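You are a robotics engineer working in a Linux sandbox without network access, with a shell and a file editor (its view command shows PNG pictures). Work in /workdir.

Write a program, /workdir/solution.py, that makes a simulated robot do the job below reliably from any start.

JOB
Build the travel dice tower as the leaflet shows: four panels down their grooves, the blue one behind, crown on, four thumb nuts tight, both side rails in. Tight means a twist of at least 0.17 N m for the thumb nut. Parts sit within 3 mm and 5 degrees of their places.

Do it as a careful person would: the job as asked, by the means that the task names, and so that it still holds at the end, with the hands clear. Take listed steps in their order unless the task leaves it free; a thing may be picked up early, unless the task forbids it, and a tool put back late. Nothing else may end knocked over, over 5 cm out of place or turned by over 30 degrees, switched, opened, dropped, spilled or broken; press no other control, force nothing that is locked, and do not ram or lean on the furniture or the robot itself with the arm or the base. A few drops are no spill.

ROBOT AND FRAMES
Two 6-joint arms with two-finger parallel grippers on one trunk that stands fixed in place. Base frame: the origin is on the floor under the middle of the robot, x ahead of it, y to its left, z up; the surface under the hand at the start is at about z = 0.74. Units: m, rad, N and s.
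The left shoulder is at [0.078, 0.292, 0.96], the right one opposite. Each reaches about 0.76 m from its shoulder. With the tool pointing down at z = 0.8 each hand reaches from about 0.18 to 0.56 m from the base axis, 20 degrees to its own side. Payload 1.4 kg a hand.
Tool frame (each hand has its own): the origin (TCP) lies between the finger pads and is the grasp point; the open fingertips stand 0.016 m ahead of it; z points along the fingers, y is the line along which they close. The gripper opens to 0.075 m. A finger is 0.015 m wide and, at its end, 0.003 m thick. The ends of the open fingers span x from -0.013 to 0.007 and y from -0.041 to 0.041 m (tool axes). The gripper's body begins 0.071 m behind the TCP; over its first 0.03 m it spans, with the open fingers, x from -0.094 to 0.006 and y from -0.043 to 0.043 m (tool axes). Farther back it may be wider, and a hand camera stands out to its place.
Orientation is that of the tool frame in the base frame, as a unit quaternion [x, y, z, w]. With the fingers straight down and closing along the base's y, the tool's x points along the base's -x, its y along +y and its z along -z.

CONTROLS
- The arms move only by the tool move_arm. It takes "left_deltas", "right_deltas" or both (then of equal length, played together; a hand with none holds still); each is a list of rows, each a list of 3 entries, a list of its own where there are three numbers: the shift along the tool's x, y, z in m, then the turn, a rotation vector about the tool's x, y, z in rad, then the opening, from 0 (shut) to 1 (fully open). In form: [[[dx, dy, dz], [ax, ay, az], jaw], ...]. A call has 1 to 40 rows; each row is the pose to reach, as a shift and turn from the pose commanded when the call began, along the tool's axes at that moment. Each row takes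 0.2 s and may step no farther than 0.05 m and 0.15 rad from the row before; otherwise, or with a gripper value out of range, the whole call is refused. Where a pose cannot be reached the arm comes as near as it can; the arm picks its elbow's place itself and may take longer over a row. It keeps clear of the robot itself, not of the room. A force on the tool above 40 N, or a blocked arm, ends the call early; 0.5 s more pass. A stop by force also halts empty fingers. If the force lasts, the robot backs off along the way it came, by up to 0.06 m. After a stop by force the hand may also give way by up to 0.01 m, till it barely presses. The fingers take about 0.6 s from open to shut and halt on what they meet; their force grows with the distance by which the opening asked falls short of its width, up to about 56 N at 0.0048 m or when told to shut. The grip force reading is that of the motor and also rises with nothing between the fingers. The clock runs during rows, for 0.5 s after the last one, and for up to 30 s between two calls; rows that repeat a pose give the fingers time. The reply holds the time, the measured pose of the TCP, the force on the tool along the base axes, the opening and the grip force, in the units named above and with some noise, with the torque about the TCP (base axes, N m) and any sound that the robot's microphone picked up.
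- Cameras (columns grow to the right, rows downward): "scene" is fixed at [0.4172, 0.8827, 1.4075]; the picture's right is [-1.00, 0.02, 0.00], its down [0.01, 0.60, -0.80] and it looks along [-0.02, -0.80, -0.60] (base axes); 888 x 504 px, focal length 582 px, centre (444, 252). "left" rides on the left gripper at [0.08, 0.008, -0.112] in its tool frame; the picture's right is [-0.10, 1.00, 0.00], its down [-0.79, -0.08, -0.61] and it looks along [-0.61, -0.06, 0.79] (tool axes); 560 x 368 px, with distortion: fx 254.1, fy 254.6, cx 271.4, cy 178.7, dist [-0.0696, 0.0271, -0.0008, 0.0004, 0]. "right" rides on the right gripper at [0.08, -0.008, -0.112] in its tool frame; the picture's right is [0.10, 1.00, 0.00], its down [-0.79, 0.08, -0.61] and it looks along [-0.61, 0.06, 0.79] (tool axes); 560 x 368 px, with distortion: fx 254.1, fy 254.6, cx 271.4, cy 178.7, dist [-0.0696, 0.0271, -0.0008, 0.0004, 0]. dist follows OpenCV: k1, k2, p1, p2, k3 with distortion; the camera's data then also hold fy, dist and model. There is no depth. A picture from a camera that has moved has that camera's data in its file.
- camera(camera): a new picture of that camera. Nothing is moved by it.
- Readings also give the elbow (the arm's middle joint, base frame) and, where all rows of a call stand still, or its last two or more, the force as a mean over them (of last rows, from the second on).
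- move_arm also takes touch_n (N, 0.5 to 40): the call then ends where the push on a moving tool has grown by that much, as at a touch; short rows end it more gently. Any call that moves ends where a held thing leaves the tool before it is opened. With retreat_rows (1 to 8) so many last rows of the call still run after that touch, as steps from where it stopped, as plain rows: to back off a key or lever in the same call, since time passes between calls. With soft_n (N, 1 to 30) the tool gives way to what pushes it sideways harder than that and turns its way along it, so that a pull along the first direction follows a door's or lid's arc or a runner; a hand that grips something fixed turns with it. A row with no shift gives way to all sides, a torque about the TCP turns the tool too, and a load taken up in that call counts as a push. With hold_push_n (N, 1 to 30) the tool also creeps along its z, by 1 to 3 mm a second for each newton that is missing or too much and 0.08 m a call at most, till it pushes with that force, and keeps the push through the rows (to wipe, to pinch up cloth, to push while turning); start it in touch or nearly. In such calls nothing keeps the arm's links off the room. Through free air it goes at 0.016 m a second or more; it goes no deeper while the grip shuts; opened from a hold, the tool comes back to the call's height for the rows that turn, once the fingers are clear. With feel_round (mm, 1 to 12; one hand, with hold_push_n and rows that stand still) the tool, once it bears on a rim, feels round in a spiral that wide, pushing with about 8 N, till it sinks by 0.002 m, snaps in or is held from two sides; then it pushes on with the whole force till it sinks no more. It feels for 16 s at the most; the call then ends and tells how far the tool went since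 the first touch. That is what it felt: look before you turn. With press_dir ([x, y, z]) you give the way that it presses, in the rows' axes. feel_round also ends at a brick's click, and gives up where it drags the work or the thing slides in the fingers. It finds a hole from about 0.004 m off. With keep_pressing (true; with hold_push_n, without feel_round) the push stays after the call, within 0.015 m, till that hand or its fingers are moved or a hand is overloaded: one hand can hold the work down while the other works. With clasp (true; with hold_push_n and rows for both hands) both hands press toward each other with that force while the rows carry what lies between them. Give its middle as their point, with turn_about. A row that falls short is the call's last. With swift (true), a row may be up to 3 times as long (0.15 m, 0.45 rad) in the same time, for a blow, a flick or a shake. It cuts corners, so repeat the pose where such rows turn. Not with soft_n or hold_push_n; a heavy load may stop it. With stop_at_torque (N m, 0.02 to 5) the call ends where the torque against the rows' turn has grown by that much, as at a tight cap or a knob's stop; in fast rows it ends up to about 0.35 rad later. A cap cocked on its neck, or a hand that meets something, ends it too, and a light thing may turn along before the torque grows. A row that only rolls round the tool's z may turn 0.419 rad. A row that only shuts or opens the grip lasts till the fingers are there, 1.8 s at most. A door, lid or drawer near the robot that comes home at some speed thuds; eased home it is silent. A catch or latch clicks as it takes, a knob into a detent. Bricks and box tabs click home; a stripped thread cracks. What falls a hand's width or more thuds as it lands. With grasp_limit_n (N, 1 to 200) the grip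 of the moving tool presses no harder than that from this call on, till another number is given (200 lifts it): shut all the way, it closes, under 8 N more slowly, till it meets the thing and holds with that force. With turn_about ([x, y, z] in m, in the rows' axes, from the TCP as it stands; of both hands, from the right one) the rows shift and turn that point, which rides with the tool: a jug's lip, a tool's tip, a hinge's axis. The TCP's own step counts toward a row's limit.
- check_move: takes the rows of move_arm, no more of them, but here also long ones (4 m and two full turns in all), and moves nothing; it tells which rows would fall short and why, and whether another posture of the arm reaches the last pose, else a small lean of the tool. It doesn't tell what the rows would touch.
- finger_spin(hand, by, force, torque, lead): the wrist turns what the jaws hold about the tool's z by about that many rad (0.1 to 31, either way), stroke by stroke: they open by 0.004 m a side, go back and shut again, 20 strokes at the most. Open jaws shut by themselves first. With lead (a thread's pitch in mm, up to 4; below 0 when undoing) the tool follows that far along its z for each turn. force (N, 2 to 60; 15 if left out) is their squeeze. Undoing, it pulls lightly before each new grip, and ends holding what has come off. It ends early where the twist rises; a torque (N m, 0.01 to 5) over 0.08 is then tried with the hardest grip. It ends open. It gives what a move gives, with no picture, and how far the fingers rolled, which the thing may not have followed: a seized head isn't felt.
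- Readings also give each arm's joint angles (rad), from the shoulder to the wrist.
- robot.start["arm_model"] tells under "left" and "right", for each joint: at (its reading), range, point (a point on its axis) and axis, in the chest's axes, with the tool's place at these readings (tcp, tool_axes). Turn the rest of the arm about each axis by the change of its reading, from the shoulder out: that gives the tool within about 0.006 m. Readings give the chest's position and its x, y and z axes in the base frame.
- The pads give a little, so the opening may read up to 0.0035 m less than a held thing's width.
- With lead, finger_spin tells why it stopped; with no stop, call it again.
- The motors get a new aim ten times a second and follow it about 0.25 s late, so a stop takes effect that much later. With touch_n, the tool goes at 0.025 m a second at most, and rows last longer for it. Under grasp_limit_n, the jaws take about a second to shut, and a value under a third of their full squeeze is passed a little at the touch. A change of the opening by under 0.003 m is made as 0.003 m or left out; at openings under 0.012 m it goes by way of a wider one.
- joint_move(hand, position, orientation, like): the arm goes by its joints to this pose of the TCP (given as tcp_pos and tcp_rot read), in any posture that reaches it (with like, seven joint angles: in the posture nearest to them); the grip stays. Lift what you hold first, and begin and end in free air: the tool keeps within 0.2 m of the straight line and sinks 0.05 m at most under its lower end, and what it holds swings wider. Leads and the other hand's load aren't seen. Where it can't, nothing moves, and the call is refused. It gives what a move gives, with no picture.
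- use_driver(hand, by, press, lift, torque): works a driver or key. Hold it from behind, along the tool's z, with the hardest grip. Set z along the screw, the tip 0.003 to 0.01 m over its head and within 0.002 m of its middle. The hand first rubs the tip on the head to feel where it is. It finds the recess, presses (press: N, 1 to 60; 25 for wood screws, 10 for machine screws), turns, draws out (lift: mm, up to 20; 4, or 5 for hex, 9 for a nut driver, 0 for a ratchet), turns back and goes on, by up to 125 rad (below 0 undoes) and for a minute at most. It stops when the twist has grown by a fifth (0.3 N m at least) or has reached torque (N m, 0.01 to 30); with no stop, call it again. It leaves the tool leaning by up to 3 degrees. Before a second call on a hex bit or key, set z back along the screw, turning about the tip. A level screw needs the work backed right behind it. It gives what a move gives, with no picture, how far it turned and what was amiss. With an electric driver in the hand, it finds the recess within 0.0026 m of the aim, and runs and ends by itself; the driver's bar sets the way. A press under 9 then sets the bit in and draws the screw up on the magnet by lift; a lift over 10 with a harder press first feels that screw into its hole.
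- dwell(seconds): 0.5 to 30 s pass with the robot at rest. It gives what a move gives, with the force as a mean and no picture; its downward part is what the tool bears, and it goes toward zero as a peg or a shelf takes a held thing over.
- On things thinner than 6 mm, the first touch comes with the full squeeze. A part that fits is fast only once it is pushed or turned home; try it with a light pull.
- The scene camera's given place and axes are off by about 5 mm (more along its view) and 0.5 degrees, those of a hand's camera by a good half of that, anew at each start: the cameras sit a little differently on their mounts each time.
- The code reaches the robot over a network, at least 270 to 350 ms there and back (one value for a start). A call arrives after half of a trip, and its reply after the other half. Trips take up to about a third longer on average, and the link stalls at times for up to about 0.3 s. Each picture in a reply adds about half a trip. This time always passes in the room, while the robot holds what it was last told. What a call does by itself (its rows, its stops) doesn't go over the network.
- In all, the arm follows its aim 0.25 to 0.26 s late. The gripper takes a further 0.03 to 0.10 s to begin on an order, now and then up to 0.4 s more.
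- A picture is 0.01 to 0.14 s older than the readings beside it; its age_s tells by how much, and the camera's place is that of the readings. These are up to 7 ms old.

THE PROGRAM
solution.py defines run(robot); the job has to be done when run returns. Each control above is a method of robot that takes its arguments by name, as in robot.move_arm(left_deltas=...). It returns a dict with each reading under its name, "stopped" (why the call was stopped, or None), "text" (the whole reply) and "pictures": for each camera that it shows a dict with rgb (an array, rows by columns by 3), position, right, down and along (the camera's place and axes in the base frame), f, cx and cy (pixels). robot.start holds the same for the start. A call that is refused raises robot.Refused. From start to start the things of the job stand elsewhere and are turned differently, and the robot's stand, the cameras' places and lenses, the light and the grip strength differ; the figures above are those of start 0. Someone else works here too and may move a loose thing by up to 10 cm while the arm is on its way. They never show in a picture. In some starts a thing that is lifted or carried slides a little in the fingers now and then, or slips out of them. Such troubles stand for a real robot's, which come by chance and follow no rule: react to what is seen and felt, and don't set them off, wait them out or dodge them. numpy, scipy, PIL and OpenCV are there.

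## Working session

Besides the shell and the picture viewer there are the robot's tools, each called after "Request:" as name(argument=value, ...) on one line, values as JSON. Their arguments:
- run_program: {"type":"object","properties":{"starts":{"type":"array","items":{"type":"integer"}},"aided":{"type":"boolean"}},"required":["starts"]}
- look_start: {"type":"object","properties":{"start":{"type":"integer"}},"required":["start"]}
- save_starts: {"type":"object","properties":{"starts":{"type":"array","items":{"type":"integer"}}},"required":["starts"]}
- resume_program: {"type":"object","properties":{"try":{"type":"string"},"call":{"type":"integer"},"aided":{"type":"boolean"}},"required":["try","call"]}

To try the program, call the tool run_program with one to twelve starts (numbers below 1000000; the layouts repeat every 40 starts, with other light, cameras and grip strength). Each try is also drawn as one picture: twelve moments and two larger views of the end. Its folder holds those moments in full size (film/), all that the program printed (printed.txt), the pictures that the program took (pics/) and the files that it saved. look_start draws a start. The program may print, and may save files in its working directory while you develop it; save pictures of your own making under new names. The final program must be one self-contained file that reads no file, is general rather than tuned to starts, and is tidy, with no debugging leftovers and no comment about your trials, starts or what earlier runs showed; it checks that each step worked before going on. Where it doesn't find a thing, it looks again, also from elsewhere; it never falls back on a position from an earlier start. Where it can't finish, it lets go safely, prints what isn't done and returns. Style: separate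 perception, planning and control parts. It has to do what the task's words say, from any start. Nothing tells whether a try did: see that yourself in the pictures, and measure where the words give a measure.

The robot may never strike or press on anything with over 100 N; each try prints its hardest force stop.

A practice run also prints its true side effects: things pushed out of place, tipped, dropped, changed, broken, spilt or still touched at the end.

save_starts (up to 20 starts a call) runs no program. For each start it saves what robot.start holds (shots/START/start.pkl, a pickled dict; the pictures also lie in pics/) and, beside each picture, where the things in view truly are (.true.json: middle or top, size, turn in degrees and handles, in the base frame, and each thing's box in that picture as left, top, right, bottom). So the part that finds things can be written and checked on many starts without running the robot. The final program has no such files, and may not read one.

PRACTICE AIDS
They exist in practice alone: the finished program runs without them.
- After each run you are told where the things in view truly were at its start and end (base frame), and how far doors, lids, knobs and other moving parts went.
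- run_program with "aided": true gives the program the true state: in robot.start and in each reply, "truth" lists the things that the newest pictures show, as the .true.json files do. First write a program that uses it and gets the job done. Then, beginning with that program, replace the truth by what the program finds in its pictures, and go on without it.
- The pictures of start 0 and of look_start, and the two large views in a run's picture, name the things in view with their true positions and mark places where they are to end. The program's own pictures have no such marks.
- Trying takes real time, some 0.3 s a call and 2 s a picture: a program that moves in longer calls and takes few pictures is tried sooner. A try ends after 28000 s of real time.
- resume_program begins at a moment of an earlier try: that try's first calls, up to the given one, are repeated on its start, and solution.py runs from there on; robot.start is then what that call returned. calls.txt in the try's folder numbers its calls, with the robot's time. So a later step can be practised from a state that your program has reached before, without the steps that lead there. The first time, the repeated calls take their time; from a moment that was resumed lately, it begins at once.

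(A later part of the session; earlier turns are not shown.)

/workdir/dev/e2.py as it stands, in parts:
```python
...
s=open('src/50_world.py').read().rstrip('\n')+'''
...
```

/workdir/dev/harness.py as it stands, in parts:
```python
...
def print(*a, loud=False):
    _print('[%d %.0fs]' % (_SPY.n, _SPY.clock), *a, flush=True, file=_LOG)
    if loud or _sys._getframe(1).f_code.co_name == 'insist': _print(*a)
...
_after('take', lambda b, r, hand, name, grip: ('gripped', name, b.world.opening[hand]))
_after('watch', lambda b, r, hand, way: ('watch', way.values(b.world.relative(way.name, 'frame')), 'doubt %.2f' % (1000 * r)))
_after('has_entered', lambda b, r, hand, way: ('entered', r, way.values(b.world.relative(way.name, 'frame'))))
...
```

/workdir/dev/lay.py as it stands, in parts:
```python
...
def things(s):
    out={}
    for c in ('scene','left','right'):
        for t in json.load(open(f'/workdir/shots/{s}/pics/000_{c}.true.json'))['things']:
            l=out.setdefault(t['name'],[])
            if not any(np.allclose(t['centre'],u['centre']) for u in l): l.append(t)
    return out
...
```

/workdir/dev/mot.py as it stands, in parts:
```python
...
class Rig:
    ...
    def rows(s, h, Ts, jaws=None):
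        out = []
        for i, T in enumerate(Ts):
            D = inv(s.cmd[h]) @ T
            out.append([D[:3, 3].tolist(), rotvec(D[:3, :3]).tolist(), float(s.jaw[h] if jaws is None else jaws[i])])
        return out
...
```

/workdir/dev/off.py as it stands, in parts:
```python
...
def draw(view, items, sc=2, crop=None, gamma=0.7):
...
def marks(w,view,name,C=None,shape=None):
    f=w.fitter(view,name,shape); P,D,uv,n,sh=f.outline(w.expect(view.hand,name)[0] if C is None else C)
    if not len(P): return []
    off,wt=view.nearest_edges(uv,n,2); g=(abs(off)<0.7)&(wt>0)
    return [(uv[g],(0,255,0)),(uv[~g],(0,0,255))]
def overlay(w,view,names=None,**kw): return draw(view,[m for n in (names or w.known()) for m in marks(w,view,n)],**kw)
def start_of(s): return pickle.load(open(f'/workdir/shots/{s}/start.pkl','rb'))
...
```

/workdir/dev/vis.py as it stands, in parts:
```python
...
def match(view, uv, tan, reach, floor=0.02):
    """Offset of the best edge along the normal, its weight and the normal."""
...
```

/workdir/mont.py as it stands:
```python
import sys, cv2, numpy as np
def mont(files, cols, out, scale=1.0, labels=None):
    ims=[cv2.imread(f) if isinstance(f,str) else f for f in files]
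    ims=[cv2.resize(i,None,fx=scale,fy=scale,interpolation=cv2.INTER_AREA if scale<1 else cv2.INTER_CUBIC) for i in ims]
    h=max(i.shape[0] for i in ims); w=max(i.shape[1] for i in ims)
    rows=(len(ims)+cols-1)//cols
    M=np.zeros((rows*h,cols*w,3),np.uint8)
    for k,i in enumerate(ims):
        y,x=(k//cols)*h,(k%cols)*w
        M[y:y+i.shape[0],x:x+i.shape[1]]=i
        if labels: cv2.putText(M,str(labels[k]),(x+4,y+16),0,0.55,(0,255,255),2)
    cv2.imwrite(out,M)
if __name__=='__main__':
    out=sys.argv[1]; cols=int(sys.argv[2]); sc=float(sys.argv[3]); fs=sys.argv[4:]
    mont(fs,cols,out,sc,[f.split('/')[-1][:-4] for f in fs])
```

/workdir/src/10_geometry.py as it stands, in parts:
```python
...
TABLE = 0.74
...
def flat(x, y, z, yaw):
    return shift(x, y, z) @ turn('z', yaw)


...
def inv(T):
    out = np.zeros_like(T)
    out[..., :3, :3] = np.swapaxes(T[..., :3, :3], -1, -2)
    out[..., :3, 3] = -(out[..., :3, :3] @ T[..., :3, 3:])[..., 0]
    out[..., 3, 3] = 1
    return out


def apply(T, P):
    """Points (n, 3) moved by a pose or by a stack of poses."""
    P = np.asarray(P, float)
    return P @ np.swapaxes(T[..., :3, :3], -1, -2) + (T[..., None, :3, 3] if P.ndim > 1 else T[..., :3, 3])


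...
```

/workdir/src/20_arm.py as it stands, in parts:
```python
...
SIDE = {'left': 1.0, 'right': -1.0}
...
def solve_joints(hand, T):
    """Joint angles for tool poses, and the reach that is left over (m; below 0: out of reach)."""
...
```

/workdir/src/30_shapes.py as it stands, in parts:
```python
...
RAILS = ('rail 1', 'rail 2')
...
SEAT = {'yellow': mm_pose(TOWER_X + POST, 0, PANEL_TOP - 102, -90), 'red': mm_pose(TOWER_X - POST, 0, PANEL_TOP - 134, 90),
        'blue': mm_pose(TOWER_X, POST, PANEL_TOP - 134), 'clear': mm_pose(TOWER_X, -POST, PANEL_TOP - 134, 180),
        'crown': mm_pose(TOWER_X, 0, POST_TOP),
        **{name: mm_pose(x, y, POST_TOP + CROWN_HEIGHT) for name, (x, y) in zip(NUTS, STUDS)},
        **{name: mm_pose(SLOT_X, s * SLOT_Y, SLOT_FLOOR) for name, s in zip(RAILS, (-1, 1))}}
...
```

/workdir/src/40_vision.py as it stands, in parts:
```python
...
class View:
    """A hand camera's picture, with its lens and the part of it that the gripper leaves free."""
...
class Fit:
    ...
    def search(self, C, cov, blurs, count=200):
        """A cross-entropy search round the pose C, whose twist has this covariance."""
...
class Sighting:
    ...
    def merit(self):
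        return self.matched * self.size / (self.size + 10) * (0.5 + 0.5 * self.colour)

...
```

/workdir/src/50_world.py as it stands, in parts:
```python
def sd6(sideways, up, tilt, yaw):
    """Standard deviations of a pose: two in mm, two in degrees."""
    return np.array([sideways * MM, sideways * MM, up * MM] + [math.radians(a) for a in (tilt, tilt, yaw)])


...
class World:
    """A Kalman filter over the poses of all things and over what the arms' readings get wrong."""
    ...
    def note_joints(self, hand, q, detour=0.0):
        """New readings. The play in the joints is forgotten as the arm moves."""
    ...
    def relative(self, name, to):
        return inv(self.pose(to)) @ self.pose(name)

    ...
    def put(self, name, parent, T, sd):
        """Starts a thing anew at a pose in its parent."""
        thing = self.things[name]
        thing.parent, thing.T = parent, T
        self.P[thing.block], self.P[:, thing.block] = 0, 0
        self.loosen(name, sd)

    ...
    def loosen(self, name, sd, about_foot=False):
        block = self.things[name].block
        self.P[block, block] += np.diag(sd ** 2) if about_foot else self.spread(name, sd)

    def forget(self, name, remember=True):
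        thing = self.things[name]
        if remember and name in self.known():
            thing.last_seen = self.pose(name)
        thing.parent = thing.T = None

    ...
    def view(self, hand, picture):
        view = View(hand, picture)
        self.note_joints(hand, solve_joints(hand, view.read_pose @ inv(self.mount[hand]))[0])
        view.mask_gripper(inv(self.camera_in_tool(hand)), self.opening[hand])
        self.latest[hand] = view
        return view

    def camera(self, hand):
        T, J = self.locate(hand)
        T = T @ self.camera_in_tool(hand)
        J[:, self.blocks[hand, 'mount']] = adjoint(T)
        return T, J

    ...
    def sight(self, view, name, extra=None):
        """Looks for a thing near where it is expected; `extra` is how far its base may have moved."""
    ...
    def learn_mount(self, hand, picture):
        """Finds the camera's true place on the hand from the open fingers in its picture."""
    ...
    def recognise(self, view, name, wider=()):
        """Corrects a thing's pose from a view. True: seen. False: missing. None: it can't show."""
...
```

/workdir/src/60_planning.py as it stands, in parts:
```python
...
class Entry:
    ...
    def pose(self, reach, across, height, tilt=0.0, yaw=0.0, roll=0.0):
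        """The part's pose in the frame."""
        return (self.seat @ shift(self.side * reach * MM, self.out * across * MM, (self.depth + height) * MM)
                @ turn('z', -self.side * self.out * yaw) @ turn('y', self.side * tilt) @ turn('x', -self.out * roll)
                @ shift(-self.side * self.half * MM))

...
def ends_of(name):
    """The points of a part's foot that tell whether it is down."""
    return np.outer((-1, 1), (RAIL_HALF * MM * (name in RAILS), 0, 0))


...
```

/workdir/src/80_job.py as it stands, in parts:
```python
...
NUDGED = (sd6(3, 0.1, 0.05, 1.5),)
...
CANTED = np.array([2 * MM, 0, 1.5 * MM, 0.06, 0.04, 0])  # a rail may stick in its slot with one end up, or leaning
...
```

```bash
cd /workdir; grep -n "^class Entry" -A42 src/60_planning.py; cat > dev/t43.py <<'EOF'
exec(open('dev/off.py').read())
import re
NAMES={'yellow':'short yellow panel','red':'tall red panel','blue':'blue panel','clear':'clear panel'}
w=World(start_of(0)); rows=[]
def load(r,n):
    S=pickle.load(open(r+'/p%04d.pkl'%n,'rb'))
    w.x,w.P,w.q,w.opening,w.mount=S['x'],S['P'],S['q'],S['opening'],S['mount']
    for kk,(p,T) in S['things'].items(): w.things[kk].parent,w.things[kk].T=p,T
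    return S
for r in sorted(_g.glob('runs/03[346]_start*')):
    log=open(r+'/log.txt').read().split('\n'); step=None; faces=[]; L={e['n']:e for e in pickle.load(open(r+'/calls.pkl','rb'))}; pend=None
    for l in log:
        m=re.search(r'===== (.*)',l)
        if m: step=m[1].split()[-1]; faces=[]
        if step not in NAMES: continue
        m=re.match(r'\[(\d+) .*watch \[(.*?)\] doubt (\S+)',l)
        if m:
            n=int(m[1]); S=load(r,n); eye=w.camera(S['e']['kw']['camera'])[0][:3,3]; T=w.pose(step); way=eye-T[:3,3]
            faces.append(round(abs(way@T[:3,1])/np.linalg.norm(way),2)); pend=(n,np.array(m[2].split(),float),float(m[3]))
        if 'steer [38.5' in l and pend:
            n,val,doubt=pend; t={x['name']:x for x in L[n]['r'].get('truth') or []}; c,f=t.get(NAMES[step]),t.get('tower frame')
            if c and f and step in('blue','clear'):
                d=(np.array(c['centre'])-f['centre'])*1000; a=math.radians(f['yaw'])
                along=d[0]*math.cos(a)+d[1]*math.sin(a)+54.5
                rows.append((r[5:],step,faces[:-1],doubt,val[3],math.radians(c['tilt']),val[0],along))
            faces=[]; pend=None
for r in rows:
    if abs(r[4]-r[5])>0.03: print(r[0],r[1],r[2],'doubt',r[3],'tilt est %.3f true %.3f'%r[4:6])
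for lo,hi in((0,.2),(.2,.35),(.35,1)):
    e=[r[4]-r[5] for r in rows if lo<=max(r[2])<hi]; print(lo,hi,len(e),np.sqrt(np.mean(np.square(e))).round(3))
print(np.bincount([len(r[2]) for r in rows]))
EOF
python dev/t43.py
```

```text
252:class Entry:
253-    """A way for a part into its seat. Its poses are told by the corner of its foot that leads.
254-
255-    That corner lies `reach` mm from the middle toward `side`, `across` mm toward `out` and `height` mm
256-    over the mouth. The other corner is raised by `tilt` and swung toward `out` by `yaw`.
257-    """
258-
259-    def __init__(self, name, seat, side=1, out=1):
260-        self.name, self.seat, self.side, self.out = name, seat, side, out
261-        self.half, mouth = {'panel': (PANEL_HALF, POST_TOP), 'rail': (RAIL_HALF, BASE_TOP)}.get(kind_of(name), (0, STUD_TOP))
262-        self.depth = mouth - seat[2, 3] / MM
263-
264-    def pose(self, reach, across, height, tilt=0.0, yaw=0.0, roll=0.0):
265-        """The part's pose in the frame."""
266-        return (self.seat @ shift(self.side * reach * MM, self.out * across * MM, (self.depth + height) * MM)
267-                @ turn('z', -self.side * self.out * yaw) @ turn('y', self.side * tilt) @ turn('x', -self.out * roll)
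268-                @ shift(-self.side * self.half * MM))
269-
270-    def values(self, T):
271-        """What `pose` takes to give this pose."""
272-        T = inv(self.seat) @ T
273-        x, y, z = apply(T, (self.side * self.half * MM, 0, 0)) / MM
274-        return np.array([self.side * x, self.out * y, z - self.depth, -self.side * math.asin(T[2, 0]),
275-                         -self.side * self.out * yaw_of(T), -self.out * math.atan2(T[2, 1], T[2, 2])])
276-
277-    def hover(self):
278-        """Where the part is measured before it goes in."""
279-        return self.pose(*{'panel': BESIDE_GROOVE, 'rail': OVER_SLOT}.get(kind_of(self.name), OVER_STUD))
280-
281-    def passes(self):
282-        """The poses that take most reach and room."""
283-        more = {'panel': [OVER_GROOVE, (44, 0, 0, 0.1)], 'rail': [(50, 0, -4, 0.08)],
284-                'nut': [(0, 0, 0, 0, FIRST_TURN / 2), (0, 0, 0, 0, FIRST_TURN)]}.get(kind_of(self.name), [])
285-        return [self.seat, self.hover()] + [self.pose(*values) for values in more]
286-
287-
288-BESIDE_GROOVE, OVER_GROOVE = (30, 22, 9, 0.1, 0.16), (31, -2, 9, 0.1, 0.16)
289-OVER_SLOT, OVER_STUD, FIRST_TURN, STROKE_STEP = (46, 0, 32, 0.08), (0, 0, 12), 1.2, 0.14
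290-
291-
292-def ends_of(name):
293-    """The points of a part's foot that tell whether it is down."""
294-    return np.outer((-1, 1), (RAIL_HALF * MM * (name in RAILS), 0, 0))
034_start225 clear [np.float64(0.32), np.float64(0.09)] doubt 1.71 tilt est 0.135 true 0.105
036_start390 clear [np.float64(0.31)] doubt 0.92 tilt est 0.098 true 0.175
0 0.2 1 0.012
0.2 0.35 14 0.023
0.35 1 41 0.007
[ 0 27 27  0  0  0  0  1  0  0  1]
```

```bash
cd /workdir; cat dev/t38.py | head -40; sed -n 1,130p src/50_world.py; cat runs/035_start310/pics/714_right.json | tr -d '\n ' | cut -c1-600; grep -n "^RELEASE\|RELEASE =\|RELEASE," src/*.py | head
```

```text
# merits of released rails for three leans
exec(open('/workdir/dev/off.py').read())
import glob,re
for d in sorted(sum([glob.glob('/workdir/runs/'+g) for g in sys.argv[1:]],[])):
    lines=open(d+'/log.txt').read().split('\n'); cur=None; start=None; out=[]
    for l in lines:
        m=re.match(r'\[(\d+) \d+s\] *(.*)',l)
        if not m: continue
        n,t=int(m[1]),m[2]
        if t.startswith('===== '): cur=t[14:] if 'fit the rail' in t else None
        if cur and t.startswith('entered'): start=n
        if cur and start and t.startswith('seated'):
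            pics=[k for k in range(start+1,n+1) if os.path.exists(d+'/p%04d.pkl'%k)]; start=None
            res=''; T0=None
            for k in pics:
                w,v=snap(d.split('/')[-1],k)
                w.recognise(v,'crown'); w.recognise(v,'frame')
                if T0 is None: T0=w.things[cur].T
                ms=[]
                for lean in (-0.24,0,0.24):
                    w.put(cur,'frame',T0@turn('x',lean),sd6(0.7,1.2,0.5,0.3)); w.loosen(cur,np.array([2*MM,0,1.5*MM,0.02,0.04,0]),True)
                    s=w.sight(v,cur); ms.append(s.merit() if s else 0)
                res+=' (%s)'%' '.join('%02d'%(100*x) for x in ms)
            out.append(res)
    if out: print(d[-3:],' |'.join(out),flush=True)


def sd6(sideways, up, tilt, yaw):
    """Standard deviations of a pose: two in mm, two in degrees."""
    return np.array([sideways * MM, sideways * MM, up * MM] + [math.radians(a) for a in (tilt, tilt, yaw)])


def sd_in_pads(slide, pitch, give=True):
    """The same for a thing between the pads: it slides (mm) and turns (degrees) along them, and they may give."""
    return np.r_[slide * MM, 0.4 * MM * give, slide * MM, np.radians([0.6 * give, pitch, 0.6 * give])]


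class Thing:
    """A part of the scene. T is its pose in its parent: another thing, a hand or (None) the room."""

    def __init__(self, shape, block, period, opaque):
        self.shape, self.block, self.period, self.opaque = shape, block, period, opaque
        self.merit = 0.35 if not opaque else 0.5 if period else 0.4
        self.parent = self.T = self.last_seen = self.taken_from = None


class World:
    """A Kalman filter over the poses of all things and over what the arms' readings get wrong."""

    PLAY = np.array([2.5, 2.0, 2.0, 2.5, 3.0, 4.0]) * 1e-3
    ARM_DOUBT = {'base': sd6(5, 5, 0.8, 0.2), 'zero': np.full(6, 0.03), 'play': PLAY, 'sag': np.array([1e-3, 4e-3]),
                 'tool': sd6(0.7, 0.7, 0.15, 0.15), 'mount': np.r_[2 * MM, 2 * MM, 4 * MM, np.full(3, 0.005)]}
    MODEL_DOUBT = np.diag(sd6(0.15, 0.15, 0.06, 0.06) ** 2)
    NUT_DEPTH_DOUBT = 0.025  # the share by which so small a thing's distance may be misjudged

    def __init__(self, start):
        self.rng = np.random.default_rng(0)
        self.x, self.P, self.blocks, self.things = np.zeros(0), np.zeros((0, 0)), {}, {}
        self.q, self.mount, self.opening, self.latest = {}, {}, {}, {}
        self.table_edge, self.charted, self.whim = None, False, 0.0
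        for hand in SIDE:
            for name, sd in self.ARM_DOUBT.items():
                self.blocks[hand, name] = self._grow(sd)
            self.x[self.blocks[hand, 'sag']] = 0.5e-3, 10e-3
            self.q[hand] = np.delete(start['arm_model'][hand]['at'], 2)
            self.mount[hand] = inv(links(hand, self.q[hand])[6]) @ View(hand, start['pictures'][hand]).read_pose
            self.opening[hand] = start[hand + '_grip_width']
        self.fingers = finger_shape()
        kinds = [('frame', frame_shape(), 360), ('stand', stand_shape(), 360), ('tray', tray_shape(), 180),
                 ('crown', crown_shape(), 90)]
        kinds += [(name, panel_shape(name), 360 if name in PANEL_RAMP else 180) for name in PANELS]
        kinds += [(name, nut_shape(), 0) for name in NUTS] + [(name, rail_shape(), 180) for name in RAILS]
        for name, shape, period in kinds:
            self.things[name] = Thing(shape, self._grow(np.ones(6)), math.radians(period), name != 'clear')
        for name in PANELS:
            self.put(name, 'stand', IN_STAND[name], sd6(0.5, 0.2, 0.5, 0.3))

    def _grow(self, sd):
        n = len(self.x)
        self.x = np.r_[self.x, np.zeros(len(sd))]
        self.P = np.pad(self.P, (0, len(sd)))
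        self.P[n:, n:] = np.diag(sd ** 2)
        return slice(n, len(self.x))

    # -- the arms

    def _value(self, hand, name):
        return self.x[self.blocks[hand, name]]

    def _joint_errors(self, hand, q):
        return (self._value(hand, 'zero') + self._value(hand, 'play')
                + gravity_torques(hand, q) * np.repeat(self._value(hand, 'sag'), 3))

    def chain(self, hand, q):
        """The true poses of the links and the tool at these joint readings."""
        chain = links(hand, q + self._joint_errors(hand, q), shoulder(hand) @ twist(self._value(hand, 'base')))
        return chain[:6] + [chain[6] @ twist(self._value(hand, 'tool'))]

    def joints_for(self, hand, T):
        """The joint readings at which the tool truly has these poses, and the reach left over."""
        base = shoulder(hand) @ twist(self._value(hand, 'base'))
        q, slack = solve_joints(hand, shoulder(hand) @ inv(base) @ T @ inv(twist(self._value(hand, 'tool'))))
        q = q - self._joint_errors(hand, q - self._value(hand, 'zero'))
        return q, np.minimum(slack, slack_of(q))

    def _arm(self, hand):
        """The true tool pose, and its derivative by the state."""
        chain, torque = self.chain(hand, self.q[hand]), gravity_torques(hand, self.q[hand])
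        sag = np.column_stack([torque * (np.arange(6) < 3), torque * (np.arange(6) >= 3)])
        axes = np.array(joint_axes(hand, chain))
        screws = np.hstack([np.cross([T[:3, 3] for T in chain[:6]], axes), axes]).T
        J = np.zeros((6, len(self.x)))
        for name, block in [('base', adjoint(shoulder(hand))), ('zero', screws), ('play', screws),
                            ('sag', screws @ sag), ('tool', adjoint(chain[6]))]:
            J[:, self.blocks[hand, name]] = block
        return chain[6], J

    def camera_in_tool(self, hand):
        return self.mount[hand] @ twist(self._value(hand, 'mount'))

    def note_joints(self, hand, q, detour=0.0):
        """New readings. The play in the joints is forgotten as the arm moves."""
        way = max(np.linalg.norm(q - self.q[hand]), detour)
        keep = math.exp(-way / 0.6 - 0.1 * min(way / 0.02, 1))
        block = self.blocks[hand, 'play']
        self.x[block] *= keep
        self.P[block] *= keep
        self.P[:, block] *= keep
        self.P[block, block] += np.diag(self.PLAY ** 2) * (1 - keep ** 2)
        self.q[hand] = q

    # -- the things

    def locate(self, name):
        """The pose of a thing or tool in the room, and its derivative (a twist of the room) by the state."""
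        if name is None:
            return np.eye(4), np.zeros((6, len(self.x)))
        if name in SIDE:
            return self._arm(name)
        thing = self.things[name]
        T, J = self.locate(thing.parent)
        T = T @ thing.T
        J[:, thing.block] = adjoint(T)
        return T, J

    def pose(self, name):
        return self.locate(name)[0]

    def relative(self, name, to):
        return inv(self.pose(to)) @ self.pose(name)

    def known(self):
        return [name for name in self.things if self.root(name) not in self.things]

    def root(self, name):
{"position":[0.3302,-0.1148,0.8704],"right":[-0.9691,-0.2402,-0.057],"down":[-0.1227,0.2687,0.9554],"along":[-0.2143,0.9328,-0.2898],"f":254.1,"cx":271.4,"cy":178.7,"fy":254.6,"dist":[-0.0696,0.0271,-0.0008,0.0004,0],"model":"radial","age_s":0.039}
src/60_planning.py:213:RELEASE = 9 * MM
```

```bash
cd /workdir; sed -n 130,281p src/50_world.py; cat > dev/t44.py <<'EOF'
# offline replay of the rail check of the unaided try 035/310
exec(open('dev/off.py').read())
import json
D='runs/035_start310/pics/'
def pic(n):
    f=_g.glob(D+'%03d_*.png'%n)[0]; return f[len(D)+4:-4], dict(json.load(open(f[:-3]+'json')),rgb=cv2.imread(f)[:,:,::-1])
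st=start_of(30); w=World(st); w.charted=True
for h in SIDE:
    p=dict(json.load(open(D+'000_%s.json'%h)),rgb=cv2.imread(D+'000_%s.png'%h)[:,:,::-1]); print(w.learn_mount(h,p))
L=pickle.load(open('runs/036_start310/p0700.pkl','rb')) if os.path.exists('runs/036_start310/p0700.pkl') else pickle.load(open(sorted(_g.glob('runs/036_start310/p07*.pkl'))[0],'rb'))
w.x,w.P,w.mount=L['x'],L['P'],L['mount']
for k,(p,T) in L['things'].items(): w.things[k].parent,w.things[k].T=p,T
w.put('frame',None,flat(0.353,0.089,TABLE,math.radians(-79)),sd6(3,0.3,0.05,1.5))
for r in RAILS: w.forget(r)
def look(n,op,*names):
    h,p=pic(n); w.note_joints(h,solve_joints(h,View(h,p).read_pose@inv(w.mount[h]))[0]); w.opening[h]=op; v=w.view(h,p)
    return v,[w.recognise(v,k,NUDGED if k=='frame' else ()) for k in names]
ims=[]
def rep(n):
    T=w.relative('rail 1','frame'); print('   ',n,'lean %.3f'%T[1,2],'over %.1f'%((apply(T,ends_of('rail 1'))[:,2].max()-SEAT['rail 1'][2,3])*1e3),'pos',((T-SEAT['rail 1'])[:3,3]*1e3).round(1),'doubt %.2f'%(1e3*max(w.doubt('rail 1','frame',e) for e in ends_of('rail 1'))))
for n,op in [(701,.075),(703,.009),(704,.075),(711,.009)]: print(n,look(n,op,'crown','frame')[1])
for seq in ([(714,.027),(715,.075),(717,.075),(722,.075),(723,.075),(724,.027),(725,.075)],[(754,.027),(755,.075),(760,.075),(761,.075),(762,.027),(763,.075)],[(819,.027),(820,.075),(822,.075),(828,.075),(830,.075),(831,.027),(832,.075)]):
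    w.put('rail 1','frame',SEAT['rail 1'],sd6(0.5,1.2,0.3,0.3)); w.loosen('rail 1',CANTED,about_foot=True)
    for n,op in seq:
        v,ok=look(n,op,'crown','frame','rail 1'); print(ok,end=''); rep(n)
        if n in(714,715,717,754,755,819): im=overlay(w,v,['frame','rail 1'],sc=1); ims.append(im)
    print()
mont(ims,3,'v/m.png')
EOF
python dev/t44.py
```

```text
    def root(self, name):
        """What a thing's pose hangs on: a hand, None (the room), or a thing whose place is not known."""
        while name in self.things and self.things[name].T is not None:
            name = self.things[name].parent
        return name

    def base(self, name):
        """The thing that another stands on or in and moves with; else that one itself."""
        while self.things[name].parent in self.things:
            name = self.things[name].parent
        return name

    def put(self, name, parent, T, sd):
        """Starts a thing anew at a pose in its parent."""
        thing = self.things[name]
        thing.parent, thing.T = parent, T
        self.P[thing.block], self.P[:, thing.block] = 0, 0
        self.loosen(name, sd)

    def spread(self, name, sd):
        """The covariance for deviations in the parent's axes: about a thing's middle or, if it is held, the tool."""
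        thing = self.things[name]
        about = adjoint(inv(thing.T) if thing.parent in SIDE else pose(thing.T[:3, :3].T, thing.shape.middle))
        return about @ np.diag(sd ** 2) @ about.T

    def loosen(self, name, sd, about_foot=False):
        block = self.things[name].block
        self.P[block, block] += np.diag(sd ** 2) if about_foot else self.spread(name, sd)

    def forget(self, name, remember=True):
        thing = self.things[name]
        if remember and name in self.known():
            thing.last_seen = self.pose(name)
        thing.parent = thing.T = None

    def on(self, holder):
        return [name for name, thing in self.things.items() if thing.parent == holder]

    def doubt(self, name, to, point):
        """The standard deviation (m) of where a point of one thing lies in another."""
        (T, J), (_, J_to) = self.locate(name), self.locate(to)
        J = (adjoint(inv(T @ pose(None, point))) @ (J - J_to))[:3]
        return math.sqrt(np.linalg.eigvalsh(J @ self.P @ J.T)[-1])

    # -- pictures

    def view(self, hand, picture):
        view = View(hand, picture)
        self.note_joints(hand, solve_joints(hand, view.read_pose @ inv(self.mount[hand]))[0])
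        view.mask_gripper(inv(self.camera_in_tool(hand)), self.opening[hand])
        self.latest[hand] = view
        return view

    def camera(self, hand):
        T, J = self.locate(hand)
        T = T @ self.camera_in_tool(hand)
        J[:, self.blocks[hand, 'mount']] = adjoint(T)
        return T, J

    def expect(self, hand, name):
        """A thing's pose in a hand's camera, its derivative by the state and its covariance."""
        (camera, J_camera), (T, J) = self.camera(hand), self.locate(name)
        J = adjoint(inv(T)) @ (J - J_camera)
        return inv(camera) @ T, J, J @ self.P @ J.T + self.MODEL_DOUBT

    def screens(self, hand, but=(), frame=None):
        """All that can hide things from a hand's camera, as one solid."""
        other, into = OTHER[hand], np.eye(4) if frame is None else inv(frame)
        boxes = gripper_boxes(self.opening[other], into @ self.pose(other))
        for name in self.known():
            if name not in but and self.things[name].opaque:
                boxes += self.things[name].shape.placed(into @ self.pose(name))
        return Solid(boxes)

    def in_sight(self, hand, P):
        """Whether these points show in a hand's latest picture."""
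        camera = self.camera(hand)[0]
        return self.latest[hand].shows(apply(inv(camera), P)) & ~self.screens(hand).hides(camera[:3, 3], P)

    def fitter(self, view, name, shape=None):
        others = self.screens(view.hand, [name], self.camera(view.hand)[0])
        return Fit(view, shape or self.things[name].shape, others, self.rng)

    def sight(self, view, name, extra=None):
        """Looks for a thing near where it is expected; `extra` is how far its base may have moved."""
        C, _, cov = self.expect(view.hand, name)
        if extra is not None:
            into = adjoint(self.relative(self.base(name), name))
            cov = cov + into @ self.spread(self.base(name), extra) @ into.T
        edge_on = name in PANELS and self.things[name].parent == view.hand  # its two faces are easily mixed up
        return self.fitter(view, name).best(
            C, cov, allowed=lambda seen: not edge_on or self.surprise(view.hand, name, seen) < 40)

    def _blind_spot(self, hand, name, C):
        """What edges tell badly: a nut's distance, and how a panel seen edge-on sits along the pads."""
        if name in PANELS and self.things[name].parent == hand:
            return self.spread(name, sd_in_pads(6, 6, give=False))
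        ray = np.r_[inv(C)[:3, 3], 0, 0, 0] * self.NUT_DEPTH_DOUBT * (name in NUTS)
        return np.outer(ray, ray)

    def _innovation(self, hand, name, sighting):
        C, J, _ = self.expect(hand, name)
        H = sighting.information
        scale = np.linalg.inv(np.eye(6) + H @ (self.MODEL_DOUBT + self._blind_spot(hand, name, C)))
        pull = scale @ (H @ untwist(inv(C) @ sighting.C) + sighting.gradient)
        return J, scale @ H, pull

    def surprise(self, hand, name, sighting):
        """How far a sighting lies from what was expected (chi square)."""
        J, H, pull = self._innovation(hand, name, sighting)
        gain = np.linalg.solve(np.eye(6) + H @ J @ self.P @ J.T, pull)
        return float(gain @ np.linalg.lstsq(H, pull, rcond=1e-9)[0])

    def accept(self, hand, name, sighting):
        J, H, pull = self._innovation(hand, name, sighting)
        PJ = self.P @ J.T
        K = PJ @ np.linalg.inv(np.eye(6) + H @ J @ PJ)
        self.x += K @ pull
        self.P -= K @ H @ PJ.T
        self.P = (self.P + self.P.T) / 2
        for name in self.known():
            thing = self.things[name]
            thing.T = thing.T @ twist(self.x[thing.block])
            self.x[thing.block] = 0

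    def learn_mount(self, hand, picture):
        """Finds the camera's true place on the hand from the open fingers in its picture."""
        view = View(hand, picture)
        C, block = inv(self.camera_in_tool(hand)), self.blocks[hand, 'mount']
        J = np.zeros((6, len(self.x)))
        J[:, block] = -adjoint(inv(C))
        seen = Fit(view, self.fingers, Solid([]), self.rng).best(C, J @ self.P @ J.T + 4 * self.MODEL_DOUBT, tries=3)
        if seen is None or seen.matched < 0.7:
            return False
        H = 0.5 * seen.information
        PJ = self.P @ J.T
        K = PJ @ np.linalg.inv(np.eye(6) + H @ J @ PJ)
        self.x += K @ (H @ untwist(inv(C) @ seen.C) + 0.5 * seen.gradient)
        self.P -= K @ H @ PJ.T
        return True

    def _trials(self, view, name, wider):
        """Sightings with more and more leeway, each with that leeway.

        A panel that has slid along its length still matches in part, so there a clearly better fit goes first.
        """
        trials = ((seen, extra) for extra in (None, *wider) if (seen := self.sight(view, name, extra)))
        if name not in PANELS or self.things[name].parent != OTHER[view.hand]:
            return trials
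        trials = list(trials)
        return sorted(trials, key=lambda trial: -max(trial[0].merit(), 0.75, trials[0][0].merit() + 0.03))

True
True
701 [True, False]
703 [None, True]
704 [True, True]
711 [None, True]
[None, True, True]    714 lean 0.001 over 13.1 pos [-2.8  0.1  7. ] doubt 2.31
[True, True, True]    715 lean -0.002 over 11.2 pos [-4.3 -0.1  4.1] doubt 1.46
[True, True, True]    717 lean -0.001 over 10.4 pos [-5.8 -0.2  3.7] doubt 1.33
[True, True, True]    722 lean -0.001 over 10.3 pos [-5.9 -0.2  3.7] doubt 1.21
[True, True, True]    723 lean -0.002 over 10.2 pos [-5.9 -0.2  3.7] doubt 1.14
[True, True, False]    724 lean -0.002 over 10.2 pos [-5.9 -0.2  3.8] doubt 1.14
[True, True, True]    725 lean -0.002 over 10.1 pos [-6.1 -0.3  3.7] doubt 1.08

[None, True, True]    754 lean 0.049 over 9.4 pos [-1.4  0.2  7.9] doubt 1.78
[True, True, True]    755 lean 0.040 over 7.5 pos [-3.8 -0.2  6.1] doubt 0.97
[True, True, True]    760 lean 0.035 over 7.4 pos [-4.  -0.3  6. ] doubt 0.94
[True, True, True]    761 lean 0.032 over 7.3 pos [-4.1 -0.3  5.9] doubt 0.93
[True, True, None]    762 lean 0.032 over 7.4 pos [-4.1 -0.4  6. ] doubt 0.93
[True, True, True]    763 lean 0.029 over 7.2 pos [-4.4 -0.4  5.8] doubt 0.57

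[None, False, True]    819 lean -0.036 over 7.0 pos [0.2 0.1 3.3] doubt 2.01
[True, True, True]    820 lean -0.033 over 7.9 pos [0.5 0.4 4. ] doubt 1.05
[True, True, True]    822 lean -0.031 over 7.9 pos [0.7 0.4 4. ] doubt 0.98
[True, True, True]    828 lean -0.033 over 8.0 pos [0.7 0.4 4.1] doubt 0.98
[True, True, True]    830 lean -0.020 over 6.6 pos [1.2 0.6 3. ] doubt 0.76
[True, True, False]    831 lean -0.020 over 6.7 pos [1.2 0.5 3. ] doubt 0.76
[True, True, True]    832 lean -0.016 over 6.2 pos [1.4 0.6 2.7] doubt 0.69
```

```bash
cd /workdir; python - <<'EOF'
import cv2,numpy as np
from mont import mont
D='runs/035_start310/pics/'
ims=[];lab=[]
for f,(x0,y0,x1,y1) in [('711_right',(170,0,370,200)),('714_right',(170,0,370,200)),('754_right',(170,0,370,200)),('819_right',(170,0,370,200)),('715_left',(120,0,320,200)),('755_left',(160,20,360,220)),('722_left',(120,0,320,200)),('879_left',(120,0,320,200))]:
    im=cv2.imread(D+f+'.png')[y0:y1,x0:x1].astype(np.float32)/255
    im=(255*np.clip(im/np.percentile(im,90),0,1)**0.6).astype(np.uint8); ims.append(im[::-1,::-1].copy()); lab.append(f)
mont(ims,4,'v/m.png',2.1,lab)
EOF
```

```text
(no output)
```

View /workdir/v/m.png

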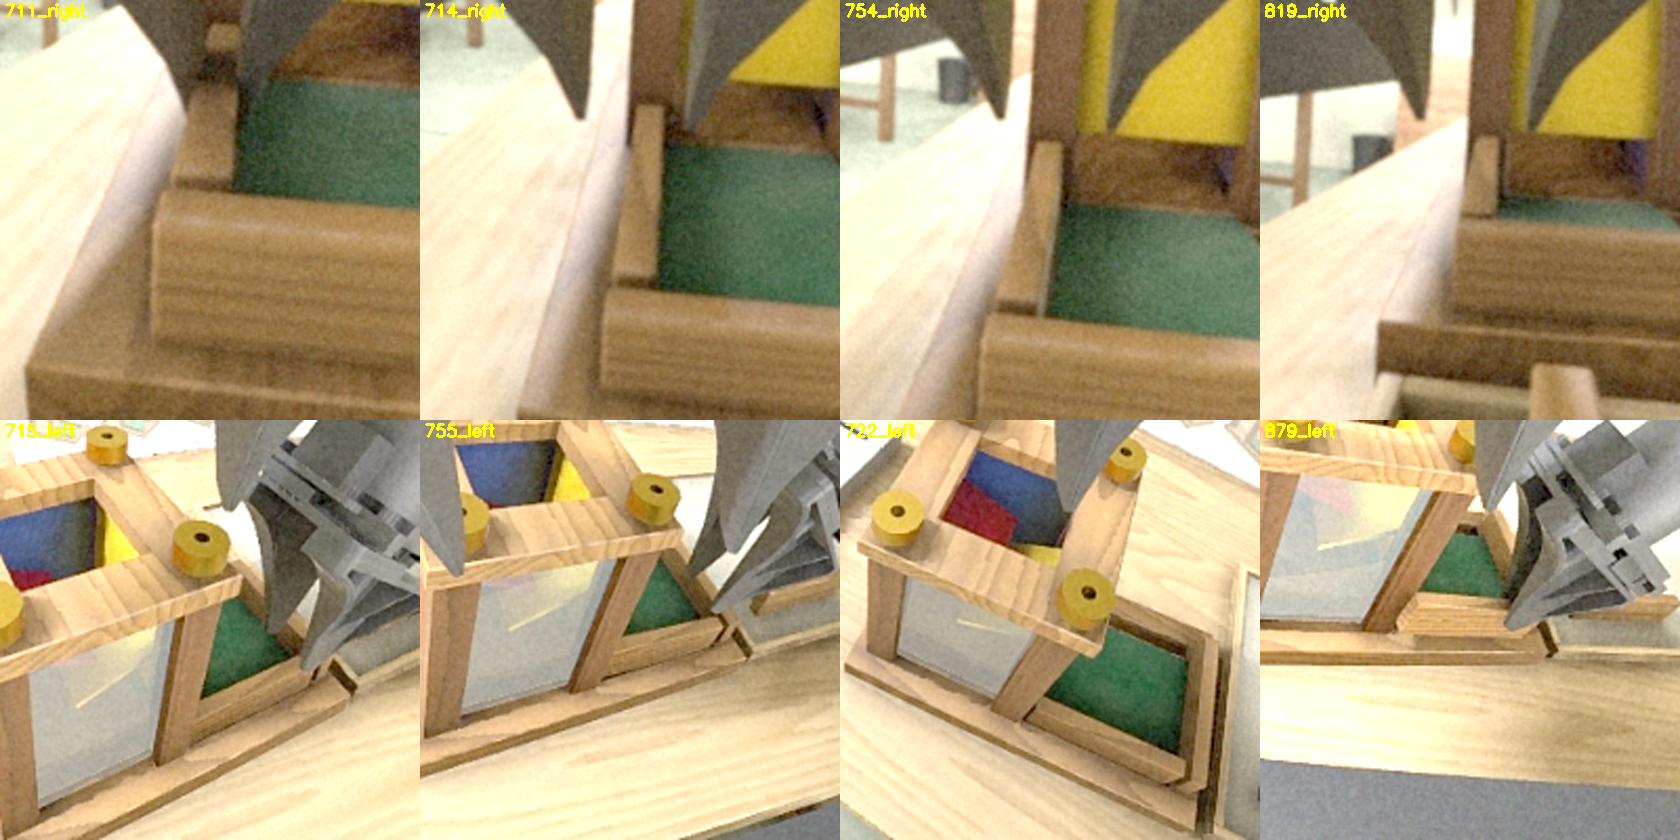

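```bash
cd /workdir; python - <<'EOF'
s=open('dev/t44.py').read()
s=s[:s.index("for seq in")]+'''
lab=[]
for n,op,box_ in [(714,.027,(200,30,330,160)),(715,.075,(140,0,270,130)),(722,.075,(130,10,260,140)),(754,.027,(200,10,330,140)),(755,.075,(190,50,320,180)),(819,.027,(200,50,330,180))]:
    w.forget('rail 1'); v,ok=look(n,op,'crown','frame'); out=[]
    for k in range(2):
        w.put('rail 1','frame',SEAT['rail 1'],sd6(0.5,0.3,0.3,0.3) if k==0 else sd6(0.5,1.2,0.3,0.3))
        if k: w.loosen('rail 1',CANTED,about_foot=True)
        s=w.sight(v,'rail 1'); out.append('%.2f n%d'%(s.merit(),s.size))
        im=draw(v,marks(w,v,'rail 1',None if k==0 else s.C),sc=3,crop=box_,gamma=0.55); ims.append(im); lab.append('%d %s'%(n,'fit' if k else 'seat'))
    print(n,ok,out)
mont(ims,4,'v/m.png',1,lab)
'''
open('dev/t45.py','w').write(s)
EOF
python dev/t45.py; grep -n "SLOT_FLOOR\b.*=\|RAIL_HALF.*=\|def rail_shape" -A1 src/30_shapes.py | head -20; grep -n "def rail_shape" -A6 src/30_shapes.py
```

```text
True
True
701 [True, False]
703 [None, True]
704 [True, True]
711 [None, True]
714 [None, True] ['0.53 n79', '0.67 n72']
715 [True, True] ['0.71 n46', '0.76 n45']
722 [True, True] ['0.68 n48', '0.73 n76']
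754 [None, True] ['0.59 n100', '0.68 n103']
755 [True, True] ['0.70 n48', '0.72 n46']
819 [None, False] ['0.59 n44', '0.72 n59']
95:SLOT_X, SLOT_Y, SLOT_FLOOR, STAND_TOP = 53.0, 45.1, 11.0, 26.0
96-PANEL_HALF, CROWN_HALF, CROWN_HEIGHT, CROWN_HOLE = 39.5, 59.0, 12.0, 31.0
97:NUT_RADIUS, NUT_HEIGHT, NUT_TRAVEL, RAIL_HALF, RAIL_HEIGHT, TRAY_FLOOR = 11.55, 15.0, 6.0, 48.0, 30.0, 6.0
98-STUDS = [(TOWER_X + u * POST, v * POST) for u in (-1, 1) for v in (-1, 1)]
--
238:def rail_shape():
239-    faces = lattice(span(-44, 44, 6), [0], [10, 18, 26])
--
241:    return Shape([box((-RAIL_HALF, RAIL_HALF), (-5, 5), (0, RAIL_HEIGHT))], step=2,
242-                 patches=[('brown', faces, 0.4), ('brown', ends, -0.12)])
238:def rail_shape():
239-    faces = lattice(span(-44, 44, 6), [0], [10, 18, 26])
240-    ends = lattice([-53, 53], [-2, 2], [10, 18, 26])
241-    return Shape([box((-RAIL_HALF, RAIL_HALF), (-5, 5), (0, RAIL_HEIGHT))], step=2,
242-                 patches=[('brown', faces, 0.4), ('brown', ends, -0.12)])
243-
244-
```

View /workdir/v/m.png

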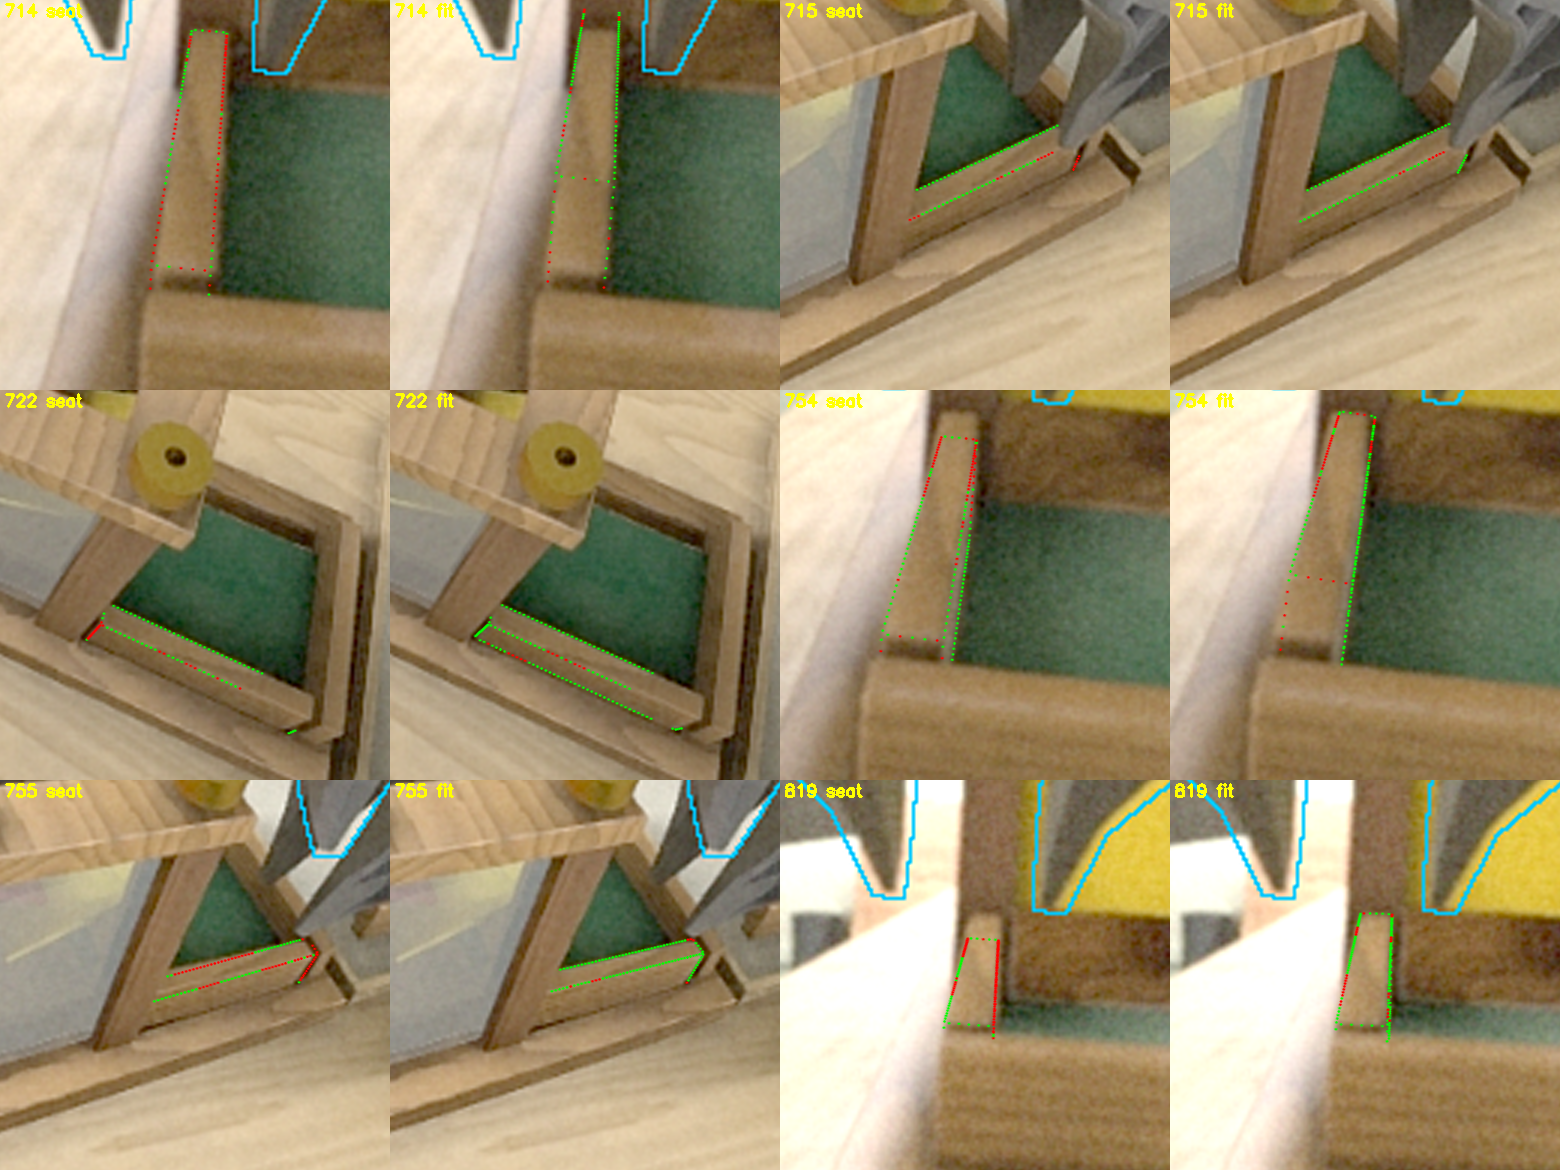

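```bash
cd /workdir; cat dev/x_rdrop.py; cat build.py; grep -h "missed the nut" runs/03[1346]_start*/printed.txt | sort | uniq -c; grep -l "missed the nut" runs/03[1346]_start*/printed.txt
```

```text
# ---- dev: drop one panel and let the program recover
import re as _re
_S = int(_re.search(r'start(\d+)', _os.getcwd())[1])
_K = _S // 1000 % 100            # 1000*k + layout: which panel, and in which row
_PANEL = RAILS[_K % 2]; _ROW = (0, 3, 6, 10)[_K // 2 % 4]
_steps = Builder.steps
Builder.steps = lambda b: [s for s in _steps(b) if s[1] in (None, 'frame', _PANEL)]
_send = Arms._send; _lifted = {} if not RESUME or 'recover' not in RESUME[0] else {_PANEL: 9}
def _send2(a, hand, aims, jaws, detour=0.0, **o):
    name = _SPY.b.holding(hand)
    if name == _PANEL and len(aims) > 3 and _lifted.get(name, 0) < 9:
        _lifted[name] = _lifted.get(name, 0) + 1
        if _ROW == 0 or _lifted[name] == 2:
            _lifted[name] = 9; k = len(aims) - 2 if _ROW == 0 else min(_ROW, len(aims) - 3)
            w = WIDTH[kind_of(name)] + 0.004
            try: _send(a, hand, aims[:k + 1], list(jaws[:k - 1]) + [w] * 2, detour, **o)
            except Trouble: pass
            a.grip(hand, 0.02)
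            raise Trouble('dropped on purpose')
    _send(a, hand, aims, jaws, detour, **o)
Arms._send = _send2
_cr = choose_rescue
def choose_rescue(w, name):
    r = _cr(w, name); sh = w.things[name].shape
    print('rescue', name, apply(w.pose(name), sh.middle), w.pose(name)[:3, 2], [(x['centre'], x.get('tilt')) for x in _SPY.truth or [] if 'rail' in x['name']],
          r[0], *([] if r[0] is None else [r[1][:3, 3], r[1][:3, 2], 'slant %.2f' % r[2][2, 1], None if r[3] is None else (r[3] @ inv(r[1]))[:3, 3]]), loud=True)
    return r
choose_rescue_ = choose_rescue
#!/usr/bin/env python
# build.py final | build.py [stop=TITLE] [resume=RUNDIR:TITLE] [extra=file]
import sys,glob,pickle
a=dict(x.split('=',1) for x in sys.argv[1:] if '=' in x)
src=''.join(open(f).read() for f in sorted(glob.glob('/workdir/src/*.py')))
if 'final' not in sys.argv:
    res=None
    if 'resume' in a:
        d,t=a['resume'].split(':'); d=glob.glob('/workdir/runs/'+d)[0]; p=d+'/ck_%s.pkl'%t.replace(' ','_'); res=(p,t); print('resume',d,'call',pickle.load(open(p,'rb'))[0])
    src+='\nRESUME=%r\nSTOP_AT=%r\n'%(res,a.get('stop'))+open('/workdir/dev/harness.py').read()
    if 'extra' in a: src+=open(a['extra']).read()
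compile(src,'solution.py','exec'); open('/workdir/solution.py','w').write(src)
      1 fit the nut 1: the fingers missed the nut 1
      1 fit the nut 2: the fingers missed the nut 2
      1 tighten the nut 1: the fingers missed the nut 1
      1 tighten the nut 3: the fingers missed the nut 3
runs/031_start58/printed.txt
runs/031_start61/printed.txt
runs/033_start188/printed.txt
```

```bash
cd /workdir; python - <<'EOF'
import glob,json,numpy as np
for s in (302,304,305,307):
    out=[]
    for f in sorted(glob.glob(f'runs/035_start{s}/pics/*.json')):
        n=int(f.split('/')[-1][:3]); j=json.load(open(f))
        if 200<n<470 and j['position'][1]<-0.1 and 'scene' not in f: out.append('%d%s(%.0f)'%(n,f.split('_')[-1][0],(j['position'][2]-.74)*100))
    print(s,' '.join(out))
EOF
```

```text
302 202r(32) 205r(32) 216r(32) 221r(32) 224r(17) 230r(14) 255r(14) 262r(11) 288r(12) 296r(10) 316r(17) 323r(14) 346r(16) 362r(39) 364r(24) 366r(17) 367r(17) 369r(34) 372r(12) 374r(19) 376r(17) 378r(16) 380r(17) 387r(15)
304 217r(17) 224r(14) 247r(14) 255r(12) 279r(11) 285r(9) 304r(18) 321r(38) 323r(20) 325r(18) 328r(25) 330r(24) 332r(15) 335r(12) 337r(19) 339r(12) 344r(10) 346r(18) 352r(15) 374r(15) 380r(13)
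305 201r(29) 204r(17) 211r(14) 236r(15) 245r(12) 270r(12) 276r(10) 310r(17) 325r(35) 327r(21) 329r(16) 331r(23) 334r(26) 336r(13) 338r(20) 340r(11) 343r(18) 350r(15) 371r(16) 377r(14)
307 205r(15) 212r(12) 235r(12) 242r(10) 265r(10) 279r(34) 281r(22) 283r(17) 285r(29) 288r(25) 290r(11) 292r(9) 295r(15) 297r(10) 303r(8) 332r(16) 339r(13) 360r(15) 366r(34) 368r(22) 369r(22) 371r(11) 373r(9) 375r(15) 383r(13)
```

```bash
cd /workdir; R=runs/035_start; python mont.py v/m.png 4 0.75 ${R}302/pics/{346,366,372,380}_right.png ${R}304/pics/{304,325,335,346}_right.png ${R}305/pics/{310,329,336,343}_right.png ${R}307/pics/{265,283,290,297}_right.png; grep -n "" ${R}305/calls.txt | sed -n 285,305p | cut -d: -f2 | tr '\n' ';'
```

```text
285 692.1 s move_arm;286 692.4 s camera;287 695.8 s move_arm;288 696.1 s camera;289 710.7 s move_arm;290 711.1 s camera;291 725.5 s move_arm;292 725.9 s camera;293 735.5 s move_arm;294 735.8 s camera;295 747.3 s move_arm;296 747.6 s camera;297 761.0 s move_arm;298 761.4 s camera;299 763.5 s move_arm;300 765.1 s move_arm;301 767.4 s move_arm;302 769.6 s move_arm;303 771.0 s move_arm;304 773.1 s move_arm;305 773.5 s camera;
```

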